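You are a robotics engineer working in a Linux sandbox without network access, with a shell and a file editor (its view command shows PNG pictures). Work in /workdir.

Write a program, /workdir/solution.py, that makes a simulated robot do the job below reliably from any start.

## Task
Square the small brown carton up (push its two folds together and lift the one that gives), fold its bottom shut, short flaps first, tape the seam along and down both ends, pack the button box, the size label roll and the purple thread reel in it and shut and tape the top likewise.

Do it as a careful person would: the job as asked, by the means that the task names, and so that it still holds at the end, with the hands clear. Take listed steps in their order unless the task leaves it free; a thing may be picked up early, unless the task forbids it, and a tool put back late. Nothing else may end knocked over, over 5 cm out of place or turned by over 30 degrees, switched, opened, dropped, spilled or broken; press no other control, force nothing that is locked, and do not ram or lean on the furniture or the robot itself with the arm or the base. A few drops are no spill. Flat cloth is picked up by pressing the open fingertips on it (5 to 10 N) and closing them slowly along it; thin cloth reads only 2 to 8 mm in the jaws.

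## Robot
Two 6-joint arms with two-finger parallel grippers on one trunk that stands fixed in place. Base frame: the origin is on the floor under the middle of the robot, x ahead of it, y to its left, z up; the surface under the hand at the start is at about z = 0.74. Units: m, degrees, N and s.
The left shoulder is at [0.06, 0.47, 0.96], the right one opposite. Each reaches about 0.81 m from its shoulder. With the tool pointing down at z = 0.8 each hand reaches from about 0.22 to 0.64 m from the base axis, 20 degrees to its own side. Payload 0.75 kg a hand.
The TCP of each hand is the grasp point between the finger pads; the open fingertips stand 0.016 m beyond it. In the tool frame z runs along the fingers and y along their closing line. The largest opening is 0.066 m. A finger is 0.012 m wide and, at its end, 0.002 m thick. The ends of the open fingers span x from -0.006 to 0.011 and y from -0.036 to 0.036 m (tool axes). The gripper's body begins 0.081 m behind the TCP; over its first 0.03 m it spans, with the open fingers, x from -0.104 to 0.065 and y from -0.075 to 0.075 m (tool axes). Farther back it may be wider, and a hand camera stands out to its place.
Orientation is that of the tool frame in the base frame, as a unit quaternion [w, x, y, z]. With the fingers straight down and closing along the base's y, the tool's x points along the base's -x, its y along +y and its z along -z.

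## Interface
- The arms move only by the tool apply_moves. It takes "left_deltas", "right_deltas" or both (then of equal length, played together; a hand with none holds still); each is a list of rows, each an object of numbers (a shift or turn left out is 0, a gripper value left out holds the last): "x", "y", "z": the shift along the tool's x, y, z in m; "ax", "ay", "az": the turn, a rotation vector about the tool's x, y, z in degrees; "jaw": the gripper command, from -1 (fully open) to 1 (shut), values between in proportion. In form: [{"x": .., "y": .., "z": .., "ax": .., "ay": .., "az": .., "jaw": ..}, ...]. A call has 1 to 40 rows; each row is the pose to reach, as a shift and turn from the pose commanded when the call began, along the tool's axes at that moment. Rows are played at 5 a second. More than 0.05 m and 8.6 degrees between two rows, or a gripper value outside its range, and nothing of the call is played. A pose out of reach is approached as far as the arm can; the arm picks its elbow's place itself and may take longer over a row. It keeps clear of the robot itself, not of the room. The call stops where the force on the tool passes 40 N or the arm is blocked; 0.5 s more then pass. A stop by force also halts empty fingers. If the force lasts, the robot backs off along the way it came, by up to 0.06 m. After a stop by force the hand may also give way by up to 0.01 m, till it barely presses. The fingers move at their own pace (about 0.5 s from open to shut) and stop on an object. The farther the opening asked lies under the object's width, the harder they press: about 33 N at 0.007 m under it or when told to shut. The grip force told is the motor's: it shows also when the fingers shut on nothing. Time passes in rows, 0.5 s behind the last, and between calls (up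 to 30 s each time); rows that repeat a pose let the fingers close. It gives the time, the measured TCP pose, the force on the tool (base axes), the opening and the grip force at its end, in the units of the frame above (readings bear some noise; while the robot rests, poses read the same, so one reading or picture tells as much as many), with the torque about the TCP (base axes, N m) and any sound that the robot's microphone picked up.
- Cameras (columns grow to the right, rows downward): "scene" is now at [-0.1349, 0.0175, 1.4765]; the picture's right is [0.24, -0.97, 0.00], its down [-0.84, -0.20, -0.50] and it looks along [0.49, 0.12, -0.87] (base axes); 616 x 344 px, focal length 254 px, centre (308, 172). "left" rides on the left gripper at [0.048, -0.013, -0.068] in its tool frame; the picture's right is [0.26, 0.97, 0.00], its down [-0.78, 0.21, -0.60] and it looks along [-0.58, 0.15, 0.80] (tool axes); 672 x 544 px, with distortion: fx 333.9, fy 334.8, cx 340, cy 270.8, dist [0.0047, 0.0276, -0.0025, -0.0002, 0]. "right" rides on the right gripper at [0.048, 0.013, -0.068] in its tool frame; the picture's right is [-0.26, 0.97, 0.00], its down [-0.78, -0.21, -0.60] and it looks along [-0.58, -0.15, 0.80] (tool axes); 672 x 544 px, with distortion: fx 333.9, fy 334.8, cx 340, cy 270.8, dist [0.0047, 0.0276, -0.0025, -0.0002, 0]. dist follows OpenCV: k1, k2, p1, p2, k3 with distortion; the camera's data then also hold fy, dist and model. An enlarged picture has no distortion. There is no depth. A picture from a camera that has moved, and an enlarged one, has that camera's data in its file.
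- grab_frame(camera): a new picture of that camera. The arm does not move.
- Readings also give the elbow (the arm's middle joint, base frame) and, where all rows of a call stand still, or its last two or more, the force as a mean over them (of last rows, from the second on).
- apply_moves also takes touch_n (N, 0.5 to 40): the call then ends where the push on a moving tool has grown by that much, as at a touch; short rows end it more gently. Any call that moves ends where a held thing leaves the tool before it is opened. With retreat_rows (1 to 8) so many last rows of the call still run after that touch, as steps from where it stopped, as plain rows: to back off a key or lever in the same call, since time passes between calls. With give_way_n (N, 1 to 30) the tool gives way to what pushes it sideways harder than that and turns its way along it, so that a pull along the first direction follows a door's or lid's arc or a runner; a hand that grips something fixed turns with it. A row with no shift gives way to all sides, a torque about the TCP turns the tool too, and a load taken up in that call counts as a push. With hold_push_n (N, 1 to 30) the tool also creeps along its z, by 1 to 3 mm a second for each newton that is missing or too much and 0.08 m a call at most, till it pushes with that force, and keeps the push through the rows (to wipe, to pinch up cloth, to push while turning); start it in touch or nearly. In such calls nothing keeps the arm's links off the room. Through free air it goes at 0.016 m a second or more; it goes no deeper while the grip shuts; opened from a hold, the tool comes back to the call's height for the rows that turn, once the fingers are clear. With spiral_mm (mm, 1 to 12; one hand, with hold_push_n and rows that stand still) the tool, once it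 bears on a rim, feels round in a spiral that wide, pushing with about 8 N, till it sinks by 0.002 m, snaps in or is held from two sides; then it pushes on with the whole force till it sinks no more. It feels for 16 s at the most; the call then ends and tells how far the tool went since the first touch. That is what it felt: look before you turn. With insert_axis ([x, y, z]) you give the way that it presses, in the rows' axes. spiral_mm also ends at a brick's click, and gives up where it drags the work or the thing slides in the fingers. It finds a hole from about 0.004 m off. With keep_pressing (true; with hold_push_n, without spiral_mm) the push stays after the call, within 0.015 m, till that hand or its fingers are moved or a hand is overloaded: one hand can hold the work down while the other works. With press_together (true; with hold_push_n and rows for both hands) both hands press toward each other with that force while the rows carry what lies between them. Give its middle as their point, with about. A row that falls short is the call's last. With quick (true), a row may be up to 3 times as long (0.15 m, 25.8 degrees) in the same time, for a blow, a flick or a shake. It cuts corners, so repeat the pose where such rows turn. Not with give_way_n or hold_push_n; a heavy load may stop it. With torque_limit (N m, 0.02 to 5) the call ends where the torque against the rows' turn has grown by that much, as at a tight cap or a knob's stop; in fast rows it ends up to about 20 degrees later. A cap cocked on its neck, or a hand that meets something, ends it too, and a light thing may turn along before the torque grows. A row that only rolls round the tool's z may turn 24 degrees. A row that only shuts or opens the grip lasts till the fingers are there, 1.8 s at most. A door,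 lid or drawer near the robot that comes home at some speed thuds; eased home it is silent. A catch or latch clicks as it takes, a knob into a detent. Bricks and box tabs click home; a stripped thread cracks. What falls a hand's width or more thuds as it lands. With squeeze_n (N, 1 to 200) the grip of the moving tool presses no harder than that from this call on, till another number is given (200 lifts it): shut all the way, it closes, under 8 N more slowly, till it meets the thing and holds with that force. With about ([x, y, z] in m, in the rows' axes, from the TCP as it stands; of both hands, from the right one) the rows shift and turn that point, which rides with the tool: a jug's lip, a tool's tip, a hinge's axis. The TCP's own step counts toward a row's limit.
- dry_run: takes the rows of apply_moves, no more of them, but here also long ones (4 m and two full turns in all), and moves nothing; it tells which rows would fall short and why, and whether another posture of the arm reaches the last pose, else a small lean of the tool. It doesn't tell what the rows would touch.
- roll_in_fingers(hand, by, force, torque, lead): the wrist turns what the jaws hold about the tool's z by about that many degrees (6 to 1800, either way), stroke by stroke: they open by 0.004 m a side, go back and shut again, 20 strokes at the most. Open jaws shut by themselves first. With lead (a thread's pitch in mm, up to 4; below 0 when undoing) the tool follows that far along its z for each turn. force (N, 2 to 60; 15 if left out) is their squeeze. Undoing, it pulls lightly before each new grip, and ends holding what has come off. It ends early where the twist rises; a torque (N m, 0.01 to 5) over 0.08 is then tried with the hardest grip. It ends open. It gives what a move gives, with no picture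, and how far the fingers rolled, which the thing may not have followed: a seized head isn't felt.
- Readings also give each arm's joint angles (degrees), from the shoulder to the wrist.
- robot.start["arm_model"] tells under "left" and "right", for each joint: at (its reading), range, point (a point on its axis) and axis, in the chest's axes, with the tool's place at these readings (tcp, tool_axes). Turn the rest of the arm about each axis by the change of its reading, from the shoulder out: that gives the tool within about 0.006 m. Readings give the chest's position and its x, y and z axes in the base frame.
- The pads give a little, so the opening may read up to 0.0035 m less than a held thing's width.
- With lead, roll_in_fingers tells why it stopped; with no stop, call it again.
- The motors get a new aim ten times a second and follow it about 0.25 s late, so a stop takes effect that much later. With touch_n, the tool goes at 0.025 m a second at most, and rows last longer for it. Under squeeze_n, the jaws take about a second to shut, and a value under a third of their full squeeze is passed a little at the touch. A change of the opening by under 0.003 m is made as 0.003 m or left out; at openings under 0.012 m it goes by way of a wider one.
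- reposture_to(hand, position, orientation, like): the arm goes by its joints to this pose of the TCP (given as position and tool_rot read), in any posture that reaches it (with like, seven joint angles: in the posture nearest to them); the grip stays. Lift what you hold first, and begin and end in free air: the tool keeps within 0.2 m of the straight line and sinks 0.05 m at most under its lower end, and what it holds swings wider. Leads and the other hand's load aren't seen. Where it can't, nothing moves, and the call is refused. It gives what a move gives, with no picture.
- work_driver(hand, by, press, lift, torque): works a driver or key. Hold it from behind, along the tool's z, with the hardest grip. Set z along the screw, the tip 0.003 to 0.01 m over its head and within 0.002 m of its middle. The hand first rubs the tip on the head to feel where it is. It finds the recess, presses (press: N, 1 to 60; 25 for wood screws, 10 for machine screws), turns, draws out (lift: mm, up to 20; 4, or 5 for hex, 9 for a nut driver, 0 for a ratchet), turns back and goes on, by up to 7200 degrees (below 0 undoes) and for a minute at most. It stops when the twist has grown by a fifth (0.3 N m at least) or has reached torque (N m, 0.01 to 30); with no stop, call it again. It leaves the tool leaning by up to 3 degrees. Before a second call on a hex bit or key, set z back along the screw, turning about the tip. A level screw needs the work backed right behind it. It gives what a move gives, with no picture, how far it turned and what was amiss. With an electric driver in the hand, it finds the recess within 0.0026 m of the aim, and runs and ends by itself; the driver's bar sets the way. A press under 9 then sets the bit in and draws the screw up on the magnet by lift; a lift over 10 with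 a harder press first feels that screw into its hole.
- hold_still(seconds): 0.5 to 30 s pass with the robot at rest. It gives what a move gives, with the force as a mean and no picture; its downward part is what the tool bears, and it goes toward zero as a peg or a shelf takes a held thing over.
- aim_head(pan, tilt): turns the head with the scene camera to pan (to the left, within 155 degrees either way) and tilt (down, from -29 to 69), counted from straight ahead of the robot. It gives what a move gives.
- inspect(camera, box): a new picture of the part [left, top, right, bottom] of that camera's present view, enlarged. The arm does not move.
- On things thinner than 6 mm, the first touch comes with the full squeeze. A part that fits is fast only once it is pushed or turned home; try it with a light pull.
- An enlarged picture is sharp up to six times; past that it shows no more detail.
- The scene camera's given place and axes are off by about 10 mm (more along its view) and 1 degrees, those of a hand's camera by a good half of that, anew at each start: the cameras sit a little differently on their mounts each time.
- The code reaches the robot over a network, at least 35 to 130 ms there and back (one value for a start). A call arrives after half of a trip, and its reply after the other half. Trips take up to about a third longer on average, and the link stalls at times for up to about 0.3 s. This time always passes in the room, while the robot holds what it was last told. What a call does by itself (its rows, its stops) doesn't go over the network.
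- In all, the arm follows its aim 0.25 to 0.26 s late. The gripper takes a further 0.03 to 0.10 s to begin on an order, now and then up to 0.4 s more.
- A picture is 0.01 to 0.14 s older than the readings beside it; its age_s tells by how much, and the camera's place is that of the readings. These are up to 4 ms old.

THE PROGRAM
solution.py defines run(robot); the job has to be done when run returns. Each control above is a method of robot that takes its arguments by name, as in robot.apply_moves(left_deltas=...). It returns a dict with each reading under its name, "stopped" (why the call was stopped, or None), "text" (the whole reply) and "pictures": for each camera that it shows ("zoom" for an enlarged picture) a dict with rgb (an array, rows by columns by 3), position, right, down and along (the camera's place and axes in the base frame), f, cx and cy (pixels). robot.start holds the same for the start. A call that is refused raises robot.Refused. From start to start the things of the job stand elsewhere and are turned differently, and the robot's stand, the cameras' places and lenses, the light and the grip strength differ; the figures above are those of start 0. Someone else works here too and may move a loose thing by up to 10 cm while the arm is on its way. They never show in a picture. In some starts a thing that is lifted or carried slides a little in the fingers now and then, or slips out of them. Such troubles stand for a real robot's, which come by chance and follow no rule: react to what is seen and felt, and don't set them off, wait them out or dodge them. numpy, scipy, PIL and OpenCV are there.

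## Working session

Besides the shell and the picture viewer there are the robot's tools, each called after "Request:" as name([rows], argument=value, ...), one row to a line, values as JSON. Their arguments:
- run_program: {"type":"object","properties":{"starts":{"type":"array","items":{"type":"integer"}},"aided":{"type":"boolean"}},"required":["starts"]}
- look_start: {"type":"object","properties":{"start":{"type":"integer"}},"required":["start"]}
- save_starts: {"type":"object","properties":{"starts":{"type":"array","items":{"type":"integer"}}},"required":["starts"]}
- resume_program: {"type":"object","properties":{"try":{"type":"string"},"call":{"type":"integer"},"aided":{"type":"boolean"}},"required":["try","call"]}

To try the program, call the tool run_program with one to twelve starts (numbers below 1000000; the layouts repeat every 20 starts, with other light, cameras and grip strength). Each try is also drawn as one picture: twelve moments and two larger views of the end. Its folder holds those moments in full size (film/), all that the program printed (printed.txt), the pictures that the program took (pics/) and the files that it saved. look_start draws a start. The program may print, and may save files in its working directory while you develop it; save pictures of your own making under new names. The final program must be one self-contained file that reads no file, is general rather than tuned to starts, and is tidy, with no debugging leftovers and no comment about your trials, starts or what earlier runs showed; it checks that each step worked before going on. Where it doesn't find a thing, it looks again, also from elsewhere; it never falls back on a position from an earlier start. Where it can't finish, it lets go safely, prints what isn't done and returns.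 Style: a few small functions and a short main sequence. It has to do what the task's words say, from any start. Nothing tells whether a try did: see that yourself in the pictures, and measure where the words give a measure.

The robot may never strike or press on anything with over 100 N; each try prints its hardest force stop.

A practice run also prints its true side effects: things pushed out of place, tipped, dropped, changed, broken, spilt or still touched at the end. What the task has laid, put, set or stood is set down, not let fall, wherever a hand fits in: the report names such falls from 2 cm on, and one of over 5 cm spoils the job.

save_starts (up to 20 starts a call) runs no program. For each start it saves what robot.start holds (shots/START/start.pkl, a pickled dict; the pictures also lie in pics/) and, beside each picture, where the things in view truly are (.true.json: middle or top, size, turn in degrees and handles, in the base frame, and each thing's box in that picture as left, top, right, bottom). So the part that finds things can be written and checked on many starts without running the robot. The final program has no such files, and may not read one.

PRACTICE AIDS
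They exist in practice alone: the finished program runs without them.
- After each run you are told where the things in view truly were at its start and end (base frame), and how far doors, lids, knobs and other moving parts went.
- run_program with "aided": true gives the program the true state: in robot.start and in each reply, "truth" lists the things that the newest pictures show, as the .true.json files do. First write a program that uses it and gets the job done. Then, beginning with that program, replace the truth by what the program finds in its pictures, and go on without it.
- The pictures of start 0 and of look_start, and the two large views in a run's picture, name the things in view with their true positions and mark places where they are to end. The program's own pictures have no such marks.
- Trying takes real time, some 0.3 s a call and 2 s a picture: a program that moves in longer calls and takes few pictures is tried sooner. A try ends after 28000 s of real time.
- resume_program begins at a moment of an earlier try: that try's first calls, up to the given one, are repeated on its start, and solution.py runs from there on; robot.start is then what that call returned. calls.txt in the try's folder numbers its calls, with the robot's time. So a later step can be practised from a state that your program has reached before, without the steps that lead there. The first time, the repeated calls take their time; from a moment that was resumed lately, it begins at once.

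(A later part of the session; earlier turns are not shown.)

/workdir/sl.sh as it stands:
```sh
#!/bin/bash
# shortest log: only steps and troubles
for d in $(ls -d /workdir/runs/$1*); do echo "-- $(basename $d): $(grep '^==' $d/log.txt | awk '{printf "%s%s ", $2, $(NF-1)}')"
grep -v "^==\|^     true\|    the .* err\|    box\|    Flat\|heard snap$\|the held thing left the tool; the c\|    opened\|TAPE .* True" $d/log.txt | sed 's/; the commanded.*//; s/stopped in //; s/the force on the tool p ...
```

```bash
cd /workdir && ls && ./sl.sh 112 200 60 | head -80
```

```text
build.sh
dev
fake.py
fake2.py
final_106.py
fk.sh
fn.sh
hd.sh
heard.py
lg.sh
lib.py
ls.sh
mk.sh
mont.py
names.py
ortho.py
pics
runs
shots
sl.sh
solution.py
src
start0
t
tp.sh
tr.sh
trial.sh
trs.sh
zs.sh
-- 112_start180: 0#0 1#7 2#38 3#46 4#47 5#139 6#158 7#212 8#240 9#312 10#313 11#327 12#462 13#508 14#547 15#683 16#684 end#689 
    cal 9 8 (3 1 -4) [-0.1  0.7 -0.9] L [ 1.3  0.   0.5 -3.3 -0.1  0. ] R [-1.3 -0.2  0.8  0.9  1.5  0. ]
    drag
    GRIP True 2 -14
    GRIP True -8 -12
  #356 DROPPED something slipped out of the fingers
    GRIP True -5 -13
  #580 heard snap, rip
    TAPE ran False
    GRIP True -5 -10
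    GRIP True 3 -14
  #638 heard snap, rip
  #662 heard snap, rip
    GRIP True -7 -13
-- 112_start181: 0#0 1#8 2#39 3#47 4#48 5#116 6#135 7#191 8#230 9#308 10#309 11#324 12#467 13#513 14#551 15#630 16#631 end#636 
    cal 9 9 (-3 1 2) [-0.2  0.1 -1.7] L [-0.1  0.1  0.3  0.1  1.5  0. ] R [-1.3  0.   0.9  2.1  1.2  0. ]
    drag
    GRIP True 3 -16
    GRIP True -6 -13
  #416 SHORT right hand : row 1 (row 1: joint 6 at its end (1 is at the shoulder); short by 0.009 m and 1.0 degrees)
    GRIP True 4 -16
  #581 heard snap, rip, snap, rip
  #608 heard snap, rip
    GRIP True -4 -15
-- 112_start182: 0#0 1#8 2#39 3#47 4#48 5#118 6#136 7#189 8#228 9#304 10#305 11#319 12#474 13#519 14#562 15#636 16#637 end#642 
    cal 9 6 (-12 2 12) [-0.3  0.2  0.6] L [-1.6  0.   0.5  1.4  2.   0. ] R [-1.1 -0.3  1.   3.  -1.4  0. ]
    drag
  #70 SHORT left hand : row 6 (row 6: the arm would meet the robot's body; short by 0.009 m and 0.0 degrees)
  #77 SHORT left hand : row 2 (row 2: the arm would meet the robot's body; short by 0.006 m and 0.0 degrees)
  #85 SHORT left hand : row 1 (row 1: the arm would meet the robot's body; short by 0.004 m and 0.0 degrees)
    GRIP True 5 -15
    GRIP True -5 -14
    GRIP True 4 -14
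  #590 heard snap, rip
  #613 heard snap, rip
    GRIP True -5 -13
-- 112_start183: 0#0 1#8 2#39 3#47 4#48 5#121 6#139 7#190 8#229 9#307 10#308 11#322 12#441 13#482 14#521 15#615 16#616 end#621 
    cal 9 9 (-11 9 21) [-0.3  0.6  0.9] L [-0.1  0.   0.2 -1.   0.3  0. ] R [-0.7 -0.   0.8  0.9 -1.3  0. ]
    drag
    GRIP True 2 -7
    GRIP True -9 -9
  #533 DROPPED something slipped out of the fingers
    GRIP True 4 -13
  #593 heard snap, rip
    GRIP True -7 -9
-- 112_start184: 0#0 1#7 2#38 3#46 4#47 5#118 6#137 7#198 8#224 9#299 10#300 11#316 12#434 13#484 14#512 15#586 16#587 end#592 
    cal 9 9 (10 -4 0) [-0.3  0.6  0.8] L [ 0.3  0.1  0.2 -4.4  1.   0. ] R [ 0.4  0.2  0.3  0.4 -3.4  0. ]
    drag
    GRIP True -2 -18
    GRIP True -19 -17
  #431 SHORT right hand : row 1 (row 1: joint 6 at its end (1 is at the shoulder); short by 0.019 m and 1.0 degrees)
    GRIP True 2 -15
  #565 heard snap, rip
    GRIP True -11 -13
-- 112_start185: 0#0 1#7 2#38 3#46 4#47 5#112 6#132 7#198 8#236 9#332 10#333 11#349 12#442 13#499 14#527 
    cal 9 7 (0 1 4) [ 0.2  0.8 -0.6] L [ 1.5  0.2 -0.5 -4.1 -0.2  0. ] R [ 0.3 -0.4  0.7 -2.6 -0.4  0. ]
    drag
    GRIP True 11 -12
    GRIP True -7 -9
    GRIP True 13 -10
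    TAPE ran False
    GRIP True 14 -9
    GRIP True 13 -12
    TAPE ran False
    GRIP True 14 -11
    GRIP True 13 -12
  #707 SHORT left hand : row 7 (row 7: joint 2 at its end (1 is at the shoulder); short by 0.005 m and 0.0 degrees)
    TAPE ran False
    GRIP True 13 -9
    GRIP True 11 -12
    TAPE ran False
    GRIP True 10 -12
    GRIP True 14 -10
    TAPE ran False
    GRIP True 13 -8
    GRIP True 11 -13
    TAPE ran False
    GRIP True 12 -10
    GRIP True 13 -11
    TAPE ran False
```

```bash
cd /workdir && cat src/e_shut.py
```

```text
# ---------------------------------------------------------------- folding

def bending_path(hinge, inward, upright, lean, fold):
    """The hand first leans over with the pinched flap, then opens and presses it on with the outer fingertip."""
    axis = np.cross(Z, inward)
    # fold, lean, jaw and how far below the flap the hand aims
    keys = [(0, 0, 0, 0.002), (lean, lean, 0, 0.01), (lean + 4, lean, 0.008, 0.01), (lean + 17, lean - 6, 0.04, 0.009), (fold, 0, 0.04, 0.005)]
    stages = np.vstack([np.linspace(a, b, count + 1)[1:] for a, b, count in zip(keys, keys[1:], (11, 1, 4, 10))])
    return [(hinge + rot(axis, a) @ (0.043 * Z - 0.0015 * inward) - load * Z + rot(axis, b) @ inward * jaw / 2, rot(axis, b) @ upright, jaw)
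            for a, b, jaw, load in stages]


def bend_flap(rig, hinge, inward, lean, fold):
    arm = rig.right
    upright = max((frame(-Z, k * inward) for k in (1, -1)), key=lambda R: arm.margin(bending_path(hinge, inward, R, 25, fold)))
    path = max((bending_path(hinge, inward, upright, lean - less, fold) for less in (0, 3, 6, 9)), key=lambda way: min(0, arm.margin(way)))
    rig.travel({arm: (hinge + 0.1 * Z, upright, 0.045)})
    arm.move(hinge + 0.043 * Z, step=0.012)
    rig.settle(arm)
    arm.grip(SHUT)
    arm.follow(path, step=0.01, turn=6)


def crease(rig, hinge, inward):
    """Straddles the wall and its bent flap and squeezes them together; tells whether the flap stayed under the finger."""
    arm, astride = rig.right, hinge + 0.011 * inward
    arm.move(astride + 0.045 * Z, jaw=OPEN)
    rig.settle(arm)
    arm.move(astride - 0.027 * Z, step=0.008)
    arm.move(astride - 0.034 * Z, jaw=0.052, step=0.002)
    rig.settle(arm)
    arm.grip(0.03)
    creased = arm.reading('width') < 0.038
    rig.wait(30 if creased else 0.5)
    arm.grip(0.05 if creased else OPEN)
    arm.shift(0.07 * Z, step=0.004)
    return creased


def fold_short_flap(rig, side):
    """Bends a short flap in and creases it against its wall; tells whether it stays down."""
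    arm, box = rig.right, see_box(rig)
    hinge, inward = box.wall(side, 0)
    hinge = hinge + 0.015 * box.axes[1]
    bend_flap(rig, hinge, inward, 58, 115)
    arm.shift(0.06 * Z, step=0.008)
    creased = any(crease(rig, hinge - back * inward, inward) for back in (0, 0.005, 0.009))
    rig.carton = box.with_flap('short_flaps', side, 90 if creased else 60)
    rig.park(arm, clear=box.rim + FLAP + 0.03)
    return creased


def fold_short_flaps(rig):
    set_in_place(rig)
    for side in (-1, 1):
        if not any(fold_short_flap(rig, side) for _ in range(3)):
            raise Failed('a short flap would not stay folded')


def fold_long_flap(rig, arm, first):
    """Lays the shut fingers' underside on the edge of the long flap on the arm's side and leads that edge down."""
    box, load = rig.carton, 0.028 if arm is rig.left else 0.015
    hinge, inward = box.wall(0, arm.side)

    def pose(fold, below):
        R = aim(box.yaw + 33 - 90 * arm.side, np.interp(fold, [35, 85], [10, 45]))
        return hinge + FLAP * (cos(fold) * Z + sin(fold) * inward) - R @ [0.0105, 0, -0.017] - below * Z, R, SHUT

    rig.travel({arm: pose(first, -0.04 - FLAP * (1 - cos(first)))})
    arm.move(*pose(first, -0.01), step=0.01)
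    rig.settle(arm)
    arm.follow([pose(first + 2, 0.004), pose(first + 8, 0.6 * load)], step=0.004)
    arm.follow([pose(fold, load) for fold in np.linspace(first + 16, 90, 12)], step=0.004)
    rig.wait(20)
    arm.follow([pose(80, 0), pose(55, -0.01), pose(55, -0.05)], step=0.006)
    rig.carton = box.with_flap('long_flaps', arm.side, 55)
    rig.park(arm, clear=0)


def fold_long_flaps(rig):
    set_in_place(rig)
    for _ in range(6):
        standing = [(arm, fold) for arm, fold in zip((rig.right, rig.left), see_box(rig, 'long_flaps').long_flaps) if fold < 34]
        if not standing:
            return
        arm, fold = standing[0]
        fold_long_flap(rig, arm, max(0, fold))
    raise Failed('the long flaps did not stay folded')


# ---------------------------------------------------------------- taping

# the gun lies on its side: x from the handle toward the roller, z along the roller
GUN_GRIP = np.array([0.0583, 0, 0.0107]), frame(sin(40) * X - cos(40) * Z, -Y)
ROLLER = np.array([0.2345, -0.031, 0.029])
GUN_TAPE = [np.vstack([cylinder(0.0125, (0.005, 0.053), *ROLLER[:2]), cuboid((0.1717,), (0.053,), (0.005, 0.053))]),
            cylinder(0.0505, (0.005, 0.053), 0.128, 0.028)]
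GUN_HULL = np.vstack([*GUN_TAPE, cuboid((-0.06,), (-0.011, 0.011), (0.011, 0.047))])


def in_hand(points, grip):
    """Points of the gun in the tool's frame."""
    return (points - grip[0]) @ grip[1]


def gun_pose(box, grip, along, above_rim, pitch, across=0.0, skew=0.0):
    """The hand's pose that puts the gun's roller at a place on the seam's line, with the gun pitched down."""
    u, v = heading(box.yaw + skew), heading(box.yaw + skew + 90)
    nose = cos(pitch) * u - sin(pitch) * Z
    R = np.column_stack([nose, np.cross(-v, nose), -v]) @ grip[1]
    return box.point(along, across, above_rim) - R @ in_hand(ROLLER, grip), R


def gun_aloft(rig):
    """The pose by way of which the gun is carried to the carton and back."""
    y = min(rig.gun.middle[1], rig.carton.middle[1] - 0.38)
    return gun_pose(Box(np.array([0.45, y, TABLE]), SEAM_YAW), GUN_GRIP, 0, 0.05, 65)


def gun_lying(rig, gun, grip=GUN_GRIP):
    """The hand's way from above down to the lying gun, rolled a little where the wrist would be at its limit."""
    p = gun.point(*grip[0])
    ways = [[(p + up * Z, rot(Z, gun.yaw) @ rot(X, roll) @ rot(Y, -raised) @ GUN_GRIP[1]) for up, raised in ((0.075, 10), (0.045, 4), (0, 0))]
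            for roll in (0, 4, -4)]
    return max(ways, key=lambda way: min(0, rig.right.margin(way)))


def see_grip(rig):
    """Notes how the gun sits in the hand, seen against the bare table beside the carton; tells whether it is fit to work with."""
    def grip(k):
        return GUN_GRIP[0] + k[0] * X, rot(Y, k[1]) @ GUN_GRIP[1]

    def solids(k):
        return [p + in_hand(points, grip(k)) @ R.T for points in GUN_TAPE]

    arm, (p, R) = rig.right, gun_pose(rig.carton, GUN_GRIP, 0.12, 0.87 - rig.carton.rim, 85, across=-0.17)
    height = max(arm.p[2], gun_aloft(rig)[0][2])
    arm.follow([(at_height(arm.p, height),), (at_height(p, height), R), (p,)])
    view, (p, R) = rig.look(arm.where(in_hand(ROLLER, GUN_GRIP)) + 0.03 * Z, 0.25), arm.measured()
    votes = view.votes(view.card | view.masks['red'])
    fits = [climb(lambda k: view.support(solids(k), votes), [0, turn], [0.004, 1.5]) for turn in (-3, -12, 6)]
    slid, turned = max(fits, key=lambda k: view.support(solids(k), votes))
    # under load the gun turns on a little toward where it rests against the hand
    rig.grip, rig.aside = grip((slid, turned)), -0.0007 * (turned + 12)
    return abs(slid) < 0.02 and -24 < turned < 6


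def take_gun(rig):
    """Picks the gun up and sees how it sits; tells whether it is fit to work with."""
    arm, (above, near, lying) = rig.right, gun_lying(rig, rig.gun)
    rig.travel({arm: (*above, OPEN)})
    arm.move(*near, step=0.012)
    rig.settle(arm)
    if has_moved(rig, rig.gun) or not arm.move(*lying, step=0.005):
        raise Dropped('the tape gun is not where it was')
    rig.gun_home = rig.gun_home or replace(rig.gun)
    arm.take(0.016)
    arm.hull = np.vstack([HAND_HULL, in_hand(GUN_HULL, GUN_GRIP)])
    arm.follow([near, above], step=0.01)
    rig.travel({arm: gun_aloft(rig)})
    return see_grip(rig)


def put_gun_back(rig):
    see_grip(rig)
    arm, (above, near, lying) = rig.right, gun_lying(rig, rig.gun_home, rig.grip)
    arm.move(*gun_aloft(rig))
    rig.travel({arm: above})
    rig.settle(arm)
    arm.follow([near, lying], step=0.005)
    arm.grip(OPEN)
    arm.follow([near, above], step=0.015)
    rig.park(arm, clear=0)


def handle_grasps(gun):
    """Poses on the handle from above, in the frame of the gun's place on the table."""
    along, up = ((0.035, 0.014), (0.035, 0.03), (0.015, 0.01), (0.012, 0.142))[gun.posture]
    return [(np.array([along + 0.0005 * lean, 0, up]), frame(sin(lean) * X - cos(lean) * Z, flip * Y))
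            for flip, lean in product((1, -1), (0, 20, 40, -15))]


def sliding_paths(gun, home):
    """The ways to slide the gun home, or at least half way."""
    turn = wrap(home.yaw - gun.yaw)
    stages = [replace(gun, middle=gun.point(0.09) + k * (home.point(0.09) - gun.point(0.09)) - 0.09 * heading(gun.yaw + k * turn),
                      yaw=gun.yaw + k * turn) for k in np.linspace(0, 1, 13)]
    return [[(stage.point(*p), rot(Z, stage.yaw) @ R) for stage in stages[:count]] for p, R in handle_grasps(gun) for count in (13, 7)]


def righting_paths(gun):
    """The ways to tip the gun from its edge on to its plate, or from another posture on to its edge."""
    # the handle's shift, the roll about it and the nose's rise
    stages = [[((0, -0.02, 0.006), 55, 0)], [((0, 0.01, 0.05), 45, 0), ((0, 0.04, 0.062), 77, 11)],
              [((-0.04, 0, -0.036), 0, 30), ((-0.06, 0, -0.1), 0, 66)]][gun.posture - 1]
    return [[(gun.point(*p + shift), rot(Z, gun.yaw) @ rot(Y, -rise) @ rot(X, roll) @ R) for shift, roll, rise in [(0, 0, 0)] + stages]
            for p, R in handle_grasps(gun)]


def tidy_gun(rig):
    """Finds the gun; if it has fallen, slides it back to where it was first found and lays it right."""
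    arm, gun, home = rig.right, rig.gun, rig.gun_home
    for _ in range(8):
        locate(rig, gun)
        astray = home and max(norm(gun.point(0.09) - home.point(0.09)) / 0.025, abs(wrap(gun.yaw - home.yaw)) / 12) > 1 + gun.posture
        if not astray and not gun.posture:
            return
        path = max(sliding_paths(gun, home) if astray else righting_paths(gun), key=lambda way: min(5, arm.margin(way)) + len(way) / 3)
        rig.travel({arm: (path[0][0] + 0.09 * Z, path[0][1], OPEN)})
        rig.settle(arm)
        arm.lower(path[0][0])
        arm.grip(SHUT)
        if arm.reading('width') > 0.012:
            arm.follow([(p + 0.004 * Z, R) for p, R in path] + path[-1:], step=0.012, turn=4)
            gun.middle, gun.yaw = (home.middle, home.yaw) if astray else (gun.middle, gun.yaw)
        arm.grip(OPEN)
        arm.shift(-0.06 * arm.R[:, 2], step=0.012)
        rig.park(arm)
    if gun.posture:
        raise Failed('the tape gun could not be laid right')


def hold_down(rig, along, across, above, R, jaw):
    """Brings the left fingertips in from the side and presses; tells whether the top is shut under them."""
    arm, box = rig.left, rig.carton
    rig.travel({arm: (box.point(along, 0.11, 0.07), R, jaw)})
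    arm.move(box.point(along, 0.075, above))
    rig.settle(arm, within=0.003)
    arm.move(box.point(along, across, above), step=0.012)
    arm.move(box.point(along, across, -0.029), step=0.004)
    miss = arm.where() - box.point(along, across)
    return miss[2] < 0.02 and abs(miss @ box.axes[1]) < 0.016


def hold_shut(rig):
    """Presses the long flaps down with the open left hand, one finger on each."""
    for across in (-0.003, 0.004, -0.01):
        box = see_box(rig, 'long_flaps')
        if hold_down(rig, -0.05, across, 0.07, aim(box.yaw - 28, 52), OPEN):
            rig.carton = replace(box, long_flaps=(90, 90))
            return True
        let_up(rig)
    return False


def let_up(rig):
    arm = rig.left
    arm.move(at_height(arm.p, max(arm.where()[2], rig.carton.rim) + 0.022), step=0.005)
    arm.follow([(arm.p + 0.09 * rig.carton.axes[1] + up * Z,) for up in (0, 0.04)])


def roll(rig, *places, step=0.004):
    """Leads the gun's roller through places on the seam's line; gives where it ends up: along, across and above it."""
    box = replace(rig.carton, middle=rig.carton.point(0, rig.aside))
    rig.right.follow([gun_pose(box, rig.grip, *place) for place in places], step=step, turn=2.5)
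    return (rig.right.where(in_hand(ROLLER, rig.grip)) - box.point(0)) @ rot(Z, box.yaw)


def tape_far_end(rig):
    """Rolls up the far wall, harder each time, till the tape is heard to come off the roll, and over the edge."""
    for load in (0.023, 0.027, 0.031):
        square = 0.006, see_box(rig).angle - 91.5
        roll(rig, (0.135, 0.05, 90, -0.15), (0.135, 0.05, 101), (0.13, -0.055, 101, *square), step=0.015)
        rig.settle(rig.right, point=in_hand(ROLLER, rig.grip))
        rig.heard, pressed = '', 0.088
        for above in (-0.055, -0.049, -0.045, -0.03, -0.008):
            pressed = max(0.088, roll(rig, (pressed, above, 101, *square))[0]) - load
        if rig.heard.count('rip') > 1 and rig.heard.endswith('rip'):
            roll(rig, (0.084, 0.01, 97), (0.084, 0.029, 97, -0.003), (0.072, 0.029, 97, -0.003))
            return True
        roll(rig, (0.135, -0.008, 97), (0.135, 0.05, 97), (0.135, 0.05, 90, -0.17), step=0.012)
    return False


def tape_top(rig):
    """Rolls along the seam; half way, the left hand changes over from before the roller to behind it."""
    rig.heard = ''
    _, drift, height = roll(rig, (0.072, -0.002, 97, -0.006))
    across, pressed = -0.0025 - 0.45 * drift, height - 0.016
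    roll(rig, (0.068, pressed, 97, across), (-0.005, pressed, 97, across))
    let_up(rig)
    roll(rig, (-0.02, pressed, 80, across + 0.002))
    hold_down(rig, 0.05, 0.01, 0.025, aim(rig.carton.yaw - 65, 26), SHUT)
    roll(rig, (-0.1, pressed, 85, across + 0.004), (-0.115, 0.005, 85, 0.009))
    return 'snap' not in rig.heard


def tape_near_end(rig):
    """Turns the gun round the edge, rolls down the near wall, harder till the tape is heard, and pulls away till it parts."""
    slant, pressed, load = (39, 0.013), -0.078, 0.024
    lag = roll(rig, (-0.122, 0.008, 70, 0.013), (-0.132, 0.008, *slant))[0] + 0.132
    roll(rig, *[(-0.132 - max(0, lag), above, *slant) for above in (0.008, -0.018)])
    rig.heard = ''
    for above in (-0.017, -0.018, -0.021, -0.028, -0.037, -0.048):
        pressed = min(-0.08, roll(rig, (pressed, above, *slant))[0]) + load
        load = min(0.031, load + 0.003 * ('rip' not in rig.heard))
    roll(rig, (-0.135, -0.048, 45), (-0.15, 0, 60), (-0.15, 0.06, 65), step=0.008)


def tape_seam(rig, aside):
    """Holds the flaps down and lays one strip; tells whether the tape was heard to run all the way."""
    rig.aside += aside
    if not hold_shut(rig):
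        return False
    ran = tape_far_end(rig) and tape_top(rig)
    if ran:
        tape_near_end(rig)
    else:
        rig.right.shift(0.08 * Z, step=0.008)
    let_up(rig)
    rig.park(rig.left, clear=0)
    return ran


def tape_shows(rig):
    """Whether the tape is seen to lie all along the seam and down the near wall."""
    box = see_box(rig)
    view, across = rig.look(box.point(0, 0, -0.03), 0.22), (-0.01, 0.01)
    patches = [cuboid((along, along + 0.02), across, (0,)) for along in np.arange(-0.08, 0.07, 0.02)]
    patches += [cuboid((-LENGTH / 2 - BOARD,), across, (-depth, -depth - 0.012)) for depth in (0.008, 0.02)]
    return min(view.share([np.array([box.point(*corner) for corner in patch])], view.tape) for patch in patches) > 0.6


def tape(rig):
    """Tapes the seam, anew and a little to one side where the strip falls short."""
    sides = cycle((0, -0.006, 0, 0.006))
    for _ in range(8):
        tidy_gun(rig)
        bring_back(rig)
        ran = False
        with rig.attempt():
            ran = take_gun(rig) and tape_seam(rig, next(sides))
            put_gun_back(rig)
        if ran and tape_shows(rig):
            return
    raise Failed('the tape would not hold')
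```

```bash
cd /workdir && cat src/b_see.py src/c_cal.py
```

```text
# ---------------------------------------------------------------- seeing

CARD_COLOUR = np.array([180.0, 143.0, 98.0])
LEAST_AGREEMENT = 0.45


class View:
    """A picture with its camera put right and its colours balanced on the carton's brown."""

    def __init__(self, picture, camera_error, colour_gain):
        self.picture = picture
        self.f, self.middle = picture['f'], np.array([picture['cx'], picture['cy']]) - 0.5
        self.place(camera_error)
        raw = cv2.GaussianBlur(np.asarray(picture['rgb'], np.float32), (0, 0), 1.0)
        self.rgb = raw * np.float32(colour_gain)
        self.hue, self.sat, self.val = cv2.split(cv2.cvtColor(self.rgb / 255, cv2.COLOR_RGB2HSV))
        self.tape = self.colour(15, 36, 0.62) & (self.val > 0.25)
        self.card = self.colour(18, 42, 0.33) & (self.val > 0.12)
        warm, glaring = self.rgb[..., 0] > np.maximum(0.9 * self.rgb[..., 1], 0.95 * self.rgb[..., 2]), raw[..., 0] > 235
        self.white = (self.sat < 0.3) & (self.val > 0.5) & (warm | glaring)
        amber, red = self.colour(34, 62, 0.4) & (self.val > 0.4), self.colour(-20, 13, 0.5)
        self.masks = {'tape': self.tape, 'red': red, 'tape or red': self.tape | red, 'white': self.white, 'amber': amber,
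                      'pale': self.white | self.colour(34, 70, 0.2), 'blue': self.colour(200, 240, 0.4),
                      'purple': self.colour(255, 325, 0.3), 'grey': self.sat < 0.3}
        self.table = self.colour(180, 240, 0.07) & (self.sat < 0.38) & (self.val > 0.2)
        self.deck = self.outline([cuboid((0, DECK_EDGE), (-0.5, 0.5), (DECK_TOP,))]) > 0
        self.robot = ~self.card & (self.deck | (self.val < 0.14) | (self.val < 0.28) & (self.sat < 0.45) | (self.val < 0.42) & (self.sat < 0.12))

    def place(self, camera_error):
        self.origin = np.array(self.picture['position']) + camera_error[:3]
        self.axes = Rotation.from_rotvec(camera_error[3:]).apply([self.picture[k] for k in ('right', 'down', 'along')])

    def colour(self, low_hue, high_hue, least_saturation):
        return ((self.hue - low_hue) % 360 < high_hue - low_hue) & (self.sat > least_saturation)

    def project(self, points):
        local = (points - self.origin) @ self.axes.T
        return self.middle + self.f * local[..., :2] / local[..., 2:]

    def holds(self, points):
        """Whether all the points lie within the picture."""
        return bool((np.abs(self.project(points) / self.val.shape[::-1] - 0.5) < 0.5).all())

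    def ground(self, pixels, z):
        """The points at a height that these pixels show."""
        rays = (np.asarray(pixels) - self.middle) / self.f @ self.axes[:2] + self.axes[2]
        return self.origin + rays * (z - self.origin[2]) / rays[..., 2:]

    def outline(self, solids):
        """The mask of the pixels that some convex solids, given by their corners, cover."""
        mask = np.zeros(self.val.shape, np.uint8)
        for corners in solids:
            cv2.fillConvexPoly(mask, cv2.convexHull((16 * self.project(corners)).astype(np.int32)), 1, cv2.LINE_8, 4)
        return mask

    def hide(self, solid):
        """Counts what lies within a solid's outline as part of the robot."""
        hidden = self.outline([solid]) > 0
        self.robot, self.white = self.robot | hidden, self.white & ~hidden

    def votes(self, mask):
        """1 for a pixel of the mask, 0 where the robot may hide it, else -1."""
        return np.where(mask, 1, np.where(self.robot, 0, -1)).astype(np.float32)

    def support(self, solids, votes):
        mask = self.outline(solids)
        return cv2.mean(votes, mask)[0] * cv2.countNonZero(mask)

    def share(self, solids, mask):
        """The part of the solids' outline that the mask fills, of all that the robot does not hide."""
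        shown = (self.outline(solids) > 0) & (mask | ~self.robot)
        return float((mask & shown).sum() / max(1, shown.sum()))

    def blobs(self, mask, least_area, z):
        """The patches of a mask that are no smaller than an area in m2, as points at a height, the largest first."""
        count, labels, stats, _ = cv2.connectedComponentsWithStats(cv2.medianBlur(mask.astype(np.uint8), 3))
        areas = stats[:, cv2.CC_STAT_AREA] * ((self.origin[2] - z) / self.axes[2, 2] / self.f) ** 2
        return [self.ground(np.argwhere(labels == k)[:, ::-1], z) for k in np.argsort(-areas) if k and areas[k] > least_area]


def climb(score, start, steps, rounds=5):
    """The parameters of the nearest peak of a score, by a pattern search with shrinking steps."""
    x, steps = np.array(start, float), np.array(steps, float)
    best = score(x)
    for _ in range(rounds):
        for _ in range(25):
            before = x
            for change in (*np.diag(steps), *np.diag(-steps), None):
                trial = 2 * x - before if change is None else x + change
                value = score(trial)
                if value > best:
                    x, best = trial, value
            if x is before:
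                break
        steps /= 2
    return x


def slide(score, start, steps):
    """Like climb, for a score whose peak is a slanting ridge."""
    x = np.zeros(len(start))
    for size in (1, 0.5, -0.3):
        simplex = x + size * np.vstack([0 * x, np.eye(len(x))])
        x = minimize(lambda k: -score(start + k * steps), x, method='Nelder-Mead',
                     options={'initial_simplex': simplex, 'xatol': 0.03, 'fatol': np.inf}).x
    return start + x * steps


def placed(solids, x, y, yaw=0.0):
    turn = rot(Z, yaw).T
    return [corners @ turn + [x, y, TABLE] for corners in solids]


def long_axis(points):
    """The yaw of the longer side of the least rectangle round some points."""
    _, (a, b), angle = cv2.minAreaRect(np.float32(points[:, :2] * 1000))
    return angle if a > b else angle + 90

# the carton, hinge to hinge
LENGTH, WIDTH, HEIGHT, FLAP, BOARD = 0.19, 0.129, 0.096, 0.066, 0.0035
EDGE = HEIGHT / 2 + FLAP
RIM_ON_FLAPS, RIM_ON_BOTTOM = TABLE + FLAP + HEIGHT, TABLE + BOARD + HEIGHT
# the walls spring back till the short flaps stop them
WALL_ANGLE = {RIM_ON_FLAPS: 87.5, RIM_ON_BOTTOM: 92.5}


def lying_carton(opening=2.0, tilt=0.0):
    """The carton's boards as it lies: x from its left fold, opened by an angle and tilted about that fold."""
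    front, side = (size * np.array([cos(a), 0, sin(a)]) for size, a in ((LENGTH, tilt), (WIDTH, tilt + opening)))
    solids = []
    for start, along, upper in ((0 * X, front, -1), (front, side, -1), (0 * X, side, 1), (side, front, 1)):
        axes = np.array([unit(along), Y, upper * np.cross(unit(along), Y)])
        reach = EDGE if along is front else EDGE - 0.004
        for inset, half in ((0, HEIGHT / 2), (0.003, reach)):
            solids.append(start + BOARD * Z + cuboid((inset, norm(along) - inset), (-half, half), (0, BOARD)) @ axes)
    return solids


@dataclass
class Flat:
    """The lying carton: the middle of its left fold, the yaw toward its right fold, and how far it is opened and tilted."""
    fold: np.ndarray
    yaw: float
    opening: float = 2.0
    tilt: float = 0.0

    @property
    def axes(self):
        return heading(self.yaw), heading(self.yaw + 90)

    def point(self, along, across=0.0, up=0.0):
        return self.fold + rot(Z, self.yaw) @ [along, across, up]

    def solids(self):
        return placed(lying_carton(self.opening, self.tilt), *self.fold[:2], self.yaw)


def fit_flat(view, guess, lifted=False):
    def model(k):
        return Flat(at_height(k, TABLE), *k[2:])

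    votes = view.votes(view.card & ~view.tape)
    start, steps = [*guess.fold[:2], guess.yaw, guess.opening, guess.tilt], [0.008, 0.008, 2, 4, 2]
    size = 5 if lifted else 3
    return model(climb(lambda k: view.support(model(k).solids(), votes), start[:size], steps[:size]))


def find_flat(view):
    """The flat carton in a picture, or None."""
    for points in view.blobs(view.card & ~view.tape, 0.02, TABLE + 0.008):
        yaw = wrap(long_axis(points) + 90, 180) - 90
        flat = fit_flat(view, Flat(points.mean(0) - (LENGTH + WIDTH) / 2 * heading(yaw), yaw))
        if view.share(flat.solids(), view.card) > 0.9:
            return flat
    return None


@dataclass
class Box:
    """The standing carton: its middle on the table, the yaw of its seam, the angle between its walls,
    the height of its rim, and how far its upper flaps are folded in (the right or near one first)."""
    middle: np.ndarray
    yaw: float
    angle: float = 90.0
    rim: float = RIM_ON_FLAPS
    long_flaps: tuple = (0.0, 0.0)
    short_flaps: tuple = (0.0, 0.0)

    @property
    def axes(self):
        return heading(self.yaw), heading(self.yaw + 90)

    def point(self, along, across=0.0, above_rim=0.0):
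        return at_height(self.middle, self.rim) + rot(Z, self.yaw) @ [along, across, above_rim]

    def with_flap(self, kind, side, fold):
        return replace(self, **{kind: tuple(fold if k == side else old for k, old in zip((-1, 1), getattr(self, kind)))})

    def corner(self, along, across, outset=BOARD / 2):
        """The top corner on the side that two signs give."""
        return self.point(along * LENGTH / 2, across * (BOARD / 2 + outset)) + across * WIDTH / 2 * heading(self.yaw + self.angle) \
            + along * outset * heading(self.yaw + self.angle - 90)

    def wall(self, along, across):
        """The middle of the flap hinge on the side that one sign gives, and the direction into the carton there."""
        if along:
            return self.point(along * LENGTH / 2, 0, -0.004), -along * heading(self.yaw + self.angle - 90)
        return self.point(0, across * BOARD / 2) + across * WIDTH / 2 * heading(self.yaw + self.angle), -across * self.axes[1]

    def solids(self):
        corners = [self.corner(*signs, 0) for signs in product((-1, 1), repeat=2)]
        solids = [np.array(corners + [at_height(c, TABLE) for c in corners])]
        for side, long, short in zip((-1, 1), self.long_flaps, self.short_flaps):
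            for ends, inward, fold, drop in (([self.corner(k, side, 0) for k in (-1, 1)], self.yaw + 90, long, 0),
                                             ([self.corner(side, k, 0) for k in (-1, 1)], self.yaw + self.angle - 90, short, 0.004)):
                hinge = np.array(ends) + 0.004 * unit(ends[1] - ends[0]) * [[1], [-1]] - drop * Z
                solids.append(np.vstack([hinge, hinge + FLAP * (cos(fold) * Z - sin(fold) * side * heading(inward))]))
        return solids


def box_votes(view):
    """Votes for the standing carton; they count little next to white, for the leaflet's pictures are of the same brown."""
    near_white = cv2.distanceTransform(np.uint8(~view.white), cv2.DIST_L2, 3) < 0.025 * view.f
    return view.votes(view.card) * np.where(near_white & view.card, 0.3, 1).astype(np.float32) - view.white


def fit_box(view, votes, guess, free=None):
    """Fits the carton's place and yaw and, if named as free, its 'angle' or its 'long_flaps'."""
    def model(k):
        more = {'angle': k[-1], 'long_flaps': tuple(k[3:])}
        return replace(guess, middle=at_height(k, TABLE), yaw=k[2], **({free: more[free]} if free else {}))

    start = np.hstack([guess.middle[:2], guess.yaw, getattr(guess, free) if free else []])
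    return model(slide(lambda k: view.support(model(k).solids(), votes), start, np.array([0.012, 0.012, 5, 8, 8])[:len(start)]))


FINGERS = np.vstack([cuboid((-0.004, 0.004), (-0.001, 0.001), (0,)), cuboid((-0.021, 0.021), (-0.014, 0.014), (-0.04,))])


def find_fingertip(view, p, R, within):
    """The pixel of the shut fingertips that are expected at a pose, or None."""
    scale = view.f / ((p - view.origin) @ view.axes[2])
    size, pad = int(0.022 * scale), int(within * scale)
    expected = view.project(p)
    x, y = np.round(expected).astype(int)
    if not (size <= x < view.val.shape[1] - size and size <= y < view.val.shape[0] - size):
        return None
    wedge = view.outline([p + FINGERS @ R.T])[y - size:y + size + 1, x - size:x + size + 1] > 0
    disc = np.hypot(*np.mgrid[-size:size + 1, -size:size + 1]) <= size
    template = np.float32(disc * np.where(wedge, 1, -1) / disc.sum())
    dark = np.pad(np.float32(2 * np.clip((0.42 - view.val) / 0.16, 0, 1) * (view.sat < 0.45) - 1), pad)
    match = cv2.matchTemplate(dark[y - size:y + size + 2 * pad + 1, x - size:x + size + 2 * pad + 1], template, cv2.TM_CCORR)
    _, best, _, place = cv2.minMaxLoc(match)
    return expected + place - pad if best > 0.75 else None


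@dataclass
class Thing:
    """A loose thing: its size and parts (each with its colour and the colour that it covers) in its usual posture
    and in those that it may fall into; its place on the carton's floor; and how it was last seen."""
    name: str
    postures: list
    slot: tuple = None
    middle: np.ndarray = None
    yaw: float = 0.0
    posture: int = 0

    @property
    def size(self):
        return self.postures[self.posture][0]

    @property
    def parts(self):
        return self.postures[self.posture][1]

    @property
    def round(self):
        return self.size[0] == self.size[1]

    @property
    def centre(self):
        corners = np.vstack([solid for solid, _, _ in self.parts])
        return self.point(*(corners.min(0) + corners.max(0)) / 2)

    def point(self, along=0.0, across=0.0, up=0.0):
        return self.middle + rot(Z, self.yaw) @ [along, across, up]

    def gap(self, points):
        """How near some points come to it."""
        x, y, z = np.abs((points - self.middle) @ rot(Z, self.yaw)).T
        beside = np.hypot(x, y) - self.size[0] / 2 if self.round else np.maximum(x - self.size[0] / 2, y - self.size[1] / 2)
        return np.maximum(beside, z - self.size[2]).min()


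def reel():
    parts = [(cylinder(0.0205, (0.004, 0.056)), 'purple', None), (cylinder(0.022, (0.055, 0.058)), 'pale', 'purple')]
    lying = [(cylinder(0.0205, (-0.025, 0.025))[:, ::-1] + 0.022 * Z, 'purple', None)]
    return Thing('the thread reel', [((0.044, 0.044, 0.058), parts), ((0.058, 0.044, 0.03), lying)], (0.017, -0.031))


def label_roll():
    parts = [(cylinder(0.0115, (0.03,)), 'amber', 'white'), (cylinder(0.025, (0, 0.03)), 'white', None)]
    return Thing('the label roll', [((0.05, 0.05, 0.03), parts)], (0.034, 0.031))


def button_box():
    parts = [(cuboid((-0.0375, 0.0375), (-0.024, 0.024), (0, 0.032)), 'blue', None),
             (cuboid((-0.031, 0.031), (-0.018, 0.018), (0.032,)), 'white', 'blue')]
    return Thing('the button box', [((0.075, 0.048, 0.032), parts)], (-0.036, 0.02))


def tape_gun():
    """Its postures: on its plate, on the edge of its roll with the handle down, plate up, and on edge with the handle up."""
    def on_edge(pitch, height):
        handle, tape_roll = ((solid - 0.029 * Z) @ (rot(Y, pitch) @ rot(X, -90)).T + height * Z for solid, _, _ in parts[:2])
        return (0.12, 0.036, 0.15), [(handle, 'red', None), (tape_roll, 'tape or red', 'red')]

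    parts = [(cuboid((-0.06, 0.067), (-0.009, 0.009), (0.013, 0.045)), 'red', None),
             (cylinder(0.0505, (0.004, 0.054), 0.128, 0.0275), 'tape', None),
             (cylinder(0.036, (0.053,), 0.128, 0.0275), 'red', 'tape')]
    plate = np.array([[0.05, 0.024], [0.05, -0.028], [0.158, -0.022], [0.232, 0.03], [0.228, 0.038], [0.147, 0.032]])
    plate_up = [(cuboid((-0.06, 0.01), (-0.009, 0.009), (0.008, 0.038)), 'red', None),
                (cylinder(0.0505, (0.006, 0.056), 0.128, -0.0275), 'tape or red', None),
                (np.insert(plate, 2, 0.061, axis=1), 'grey', 'tape or red')]
    return Thing('the tape gun', [((0.12, 0.022, 0.047), parts), on_edge(-21, 0.031), ((0.12, 0.022, 0.06), plate_up), on_edge(52, 0.168)])


def stands_out(view, solids):
    """Whether something lies wholly in the picture and on the carton's bench, not on a leaflet or another bench."""
    inside = view.outline(solids)
    around = cv2.dilate(inside, np.ones((13, 13))) > inside
    return view.holds(np.vstack(solids)) and view.table[around].mean() > 0.1 and view.white[around].mean() < 0.65


def fit_parts(view, parts):
    """How well a picture shows a thing's parts where it shows them best, and the x, y and yaw there."""
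    def score(k):
        return sum(view.support([solid], vote) for solid, vote in zip(placed(solids, *k), votes))

    def agreement(k):
        masks = [view.outline([solid]) > 0 for solid in placed(solids, *k)]
        covered = sum((mask for mask, part in zip(masks, parts) if part[2]), 0 * masks[0]) > 0
        shown = [mask if under else mask & ~covered for mask, (_, _, under) in zip(masks, parts)]
        return min((mask & view.masks[part[1]]).sum() / max(1, (mask & ~view.deck).sum(), mask.sum() / 2) for mask, part in zip(shown, parts))

    votes = [view.votes(view.masks[colour]) - (view.votes(view.masks[under]) if under else 0) for _, colour, under in parts]
    solids = [solid for solid, _, _ in parts]
    first, fits = solids[0].mean(0), []
    for points in view.blobs(view.masks[parts[0][1]], 1.2e-4, TABLE + first[2])[:12]:
        for yaw in wrap(long_axis(points), 180) + np.arange(0, 360, 90):
            fits.append(climb(score, [*(points.mean(0) - rot(Z, yaw) @ first)[:2], yaw], [0.005, 0.005, 4]))
    return max(((agreement(k), *k) for k in fits if stands_out(view, placed(solids, *k))), default=(0, 0, 0, 0))


def find_thing(view, thing):
    """Notes where and in which posture a picture shows the thing; tells whether it shows it at all."""
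    fits = [fit_parts(view, parts) for _, parts in thing.postures]
    posture = int(np.argmax([max(0.55, fits[0][0] + 0.2)] + [fit[0] for fit in fits[1:]]))
    agreement, x, y, yaw = fits[posture]
    if agreement > LEAST_AGREEMENT:
        thing.middle, thing.yaw, thing.posture = np.array([x, y, TABLE]), yaw, posture
    return agreement > LEAST_AGREEMENT


def leaflet_front(view, carton):
    """The x of the foot of the leaflet that stands behind the carton's middle, or else a safe guess."""
    for points in view.blobs(cv2.morphologyEx(np.uint8(view.white), cv2.MORPH_OPEN, np.ones((4, 4))), 0.01, TABLE):
        bands = np.round(points[:, 1] / 0.02)
        front = float(np.percentile([points[bands == k, 0].min() for k in np.unique(bands)], 25))
        if front > carton[0] + 0.08 and abs(points[:, 1].mean() - carton[1]) < 0.25:
            return front
    return carton[0] + 0.17

# ---------------------------------------------------------------- calibration

# fingertip position, yaw and pitch of the left hand, then of the right one
CALIBRATION_POSES = [((0.35, 0.08, 0.89), -90, 12, (0.33, -0.31, 0.89), 90, 12),
                     ((0.39, -0.03, 0.89), -90, 25, (0.37, -0.32, 0.88), 62, 25),
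                     ((0.33, -0.05, 0.84), -90, 45, (0.43, -0.18, 0.84), 90, 40),
                     ((0.40, 0.00, 0.84), -120, 55, (0.30, -0.15, 0.83), 120, 55),
                     ((0.42, 0.07, 0.85), -120, 60, (0.39, -0.14, 0.83), 145, 55),
                     ((0.27, 0.07, 0.90), -120, 55, (0.37, -0.31, 0.90), 150, 70),
                     ((0.27, 0.06, 0.94), -150, 12, (0.26, -0.24, 0.97), 150, 55),
                     ((0.43, 0.22, 0.86), -70, 50, (0.47, -0.43, 0.87), 60, 50),
                     ((0.38, 0.34, 0.88), -80, 55, (0.42, -0.58, 0.86), 65, 55)]
CAMERA_SPREAD = [0.013, 0.01, 0.013, 0.018, 0.018, 0.018]
JOINT_SPREAD = [1.5, 0.8, 1.0, 4.0, 1.5]
PANS = (-15, -35, 10)


def survey(rig):
    """Parks the arms, balances the colours and finds the flat carton, turning the head if need be."""
    rig.park(rig.left, rig.right)
    for pan in PANS:
        view = rig.overview(pan)
        for points in view.blobs(view.colour(20, 44, 0.28) & (view.val > 0.3), 0.03, TABLE)[:3]:
            columns, rows = np.round(view.project(points)).astype(int).T
            rig.colour_gain = CARD_COLOUR / np.median(view.rgb[rows, columns], axis=0)
            rig.carton = find_flat(View(view.picture, rig.camera_error, rig.colour_gain))
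            if rig.carton:
                return
        rig.colour_gain = np.ones(3)
    raise Failed('the carton was not found')


def fold_pixels(view, flat):
    """The pixels of the flat carton's two folds; their true distance tells how far off the camera is."""
    solids, votes = lying_carton(), view.votes(view.card & ~view.tape)
    x, y, yaw, stretch, _ = climb(lambda k: view.support(placed([s * [k[3], k[4], 1] for s in solids], *k[:3]), votes),
                                  [*flat.fold[:2], flat.yaw, 1, 1], [0.004, 0.004, 1, 0.012, 0.012])
    return view.project(np.array([x, y, TABLE + 0.007]) + np.outer([0, stretch * (LENGTH + WIDTH)], heading(yaw)))


def fit_calibration(rig, shots, within, ruler):
    """Fits the camera's error and the joint offsets to the fingertips that lie near where they are expected."""
    def apply(k):
        rig.camera_error, rig.left.offsets[:5], rig.right.offsets[:5] = k[:6], k[6:11], k[11:]
        for view in [ruler[0]] + [shot[0] for shot in shots]:
            view.place(rig.camera_error)

    def misses(k):
        apply(k * spread)
        tips = [(view.project(arm.forward(q + arm.error(q))[0]) - pixel) / view.f / 0.0015 for view, arm, q, pixel in seen]
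        length = norm(np.diff(ruler[0].ground(ruler[1], TABLE + 0.007), axis=0))
        return np.concatenate([*tips, [(length - LENGTH - WIDTH) / 0.0015]])

    def softened(k):
        miss = misses(k)
        return np.concatenate([np.sign(miss) * np.sqrt(4 * np.log1p(miss ** 2 / 4)), k])

    spread = np.array(CAMERA_SPREAD + 2 * JOINT_SPREAD)
    seen = [(view, arm, q, find_fingertip(view, *arm.forward(q + arm.error(q)), within)) for view, arm, q in shots]
    seen = [shot for shot in seen if shot[3] is not None]
    rough = least_squares(lambda k: np.concatenate([misses(k) / 3, k]), np.zeros(16), loss='soft_l1').x
    miss = misses(least_squares(softened, rough).x)[:-1].reshape(-1, 2)
    return [arm for (_, arm, _, _), m in zip(seen, miss) if norm(m) < 3]


def calibrate(rig):
    """Shows the fingertips to the camera in several postures, so that hands and pictures agree."""
    view = rig.look(rig.carton.point(0.16), 0.28)
    ruler, shots = (view, fold_pixels(view, fit_flat(view, rig.carton))), []
    for nudge in (0 * Y, 0.03 * X - 0.04 * Y):
        for poses in CALIBRATION_POSES:
            goals = {arm: (nudge + p, aim(yaw, pitch), SHUT) for arm, (p, yaw, pitch) in ((rig.left, poses[:3]), (rig.right, poses[3:]))}
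            rig.travel(goals)
            shots += [(rig.look(arm.p, 0.24), arm, arm.read_joints()) for arm in goals]
        rig.park(rig.left, rig.right, clear=0)
        fit_calibration(rig, shots, 0.06, ruler)
        agreed = fit_calibration(rig, shots, 0.012, ruler)
        if min(agreed.count(rig.left), agreed.count(rig.right)) >= 6:
            return
    raise Failed('the camera does not show the fingertips')


def locate(rig, thing):
    """Finds a thing where it was last seen, or else anywhere on the table, turning the head if need be."""
    def look_closely():
        return find_thing(rig.look(thing.centre, 0.32), thing)

    last = thing.middle
    if last is not None and look_closely():
        if norm(thing.middle - last) > 0.04:
            look_closely()
        return
    for pan in PANS:
        if find_thing(rig.overview(pan), thing):
            look_closely()
            rig.turn_head(PANS[0])
            return
    raise Failed(f'{thing.name} was not found')


def has_moved(rig, thing):
    """A last look at a thing, past the hand that is about to take it."""
    agreement, x, y, _ = fit_parts(rig.look(thing.middle, 0.3), thing.parts)
    return agreement > LEAST_AGREEMENT and norm(thing.middle[:2] - [x, y]) > 0.012


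def see_flat(rig):
    """The flat carton as it lies now."""
    flat = find_flat(rig.look(rig.carton.point(0.16), 0.3)) or find_flat(rig.overview(PANS[0]))
    if not flat:
        raise Failed('the carton was lost from sight')
    rig.carton = flat
    return flat


def see_lifted(rig, flat):
    """The lying carton, which may be opened or tilted."""
    view = rig.look(flat.point(0.16, 0, 0.05), 0.3)
    votes = view.votes(view.card & ~view.tape)
    fits = [fit_flat(view, replace(flat, opening=opening, tilt=tilt), lifted=True) for opening, tilt in ((48, 0), (22, 0), (2, 15))]
    return max(fits, key=lambda fit: view.support(fit.solids(), votes))


def see_box(rig, free=None):
    """The standing carton as it is now; it is sought farther round if it is not where it was."""
    for reach, half_width in ((0.03, 0.36), (0.12, 0.5)):
        old, view = rig.carton, rig.look(rig.carton.point(0, 0, -0.03), half_width)
        view.hide(rig.right.where() + cuboid(*[(-0.04, 0.04)] * 3))
        votes, shifts = box_votes(view), np.arange(-reach, reach + 0.01, 0.03)

        def support(box):
            return view.support(box.solids(), votes)

        guesses = [max((replace(old, middle=old.middle + [x, y, 0], yaw=old.yaw + turn) for x, y in product(shifts, shifts)), key=support)
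                   for turn in (0, -15, 15, -35, 35)]
        box = max((fit_box(view, votes, guess, free) for guess in guesses), key=support)
        if view.share(box.solids(), view.card) > 0.85:
            rig.carton = box
            return box
    raise Failed('the carton was lost from sight')


def find_everything(rig):
    view = rig.overview(PANS[0])
    rig.back = leaflet_front(view, see_flat(rig).point(0.16))
    rig.gun, rig.goods = tape_gun(), [button_box(), reel(), label_roll()]
    for thing in [rig.gun] + rig.goods:
        find_thing(view, thing)
        locate(rig, thing)
```

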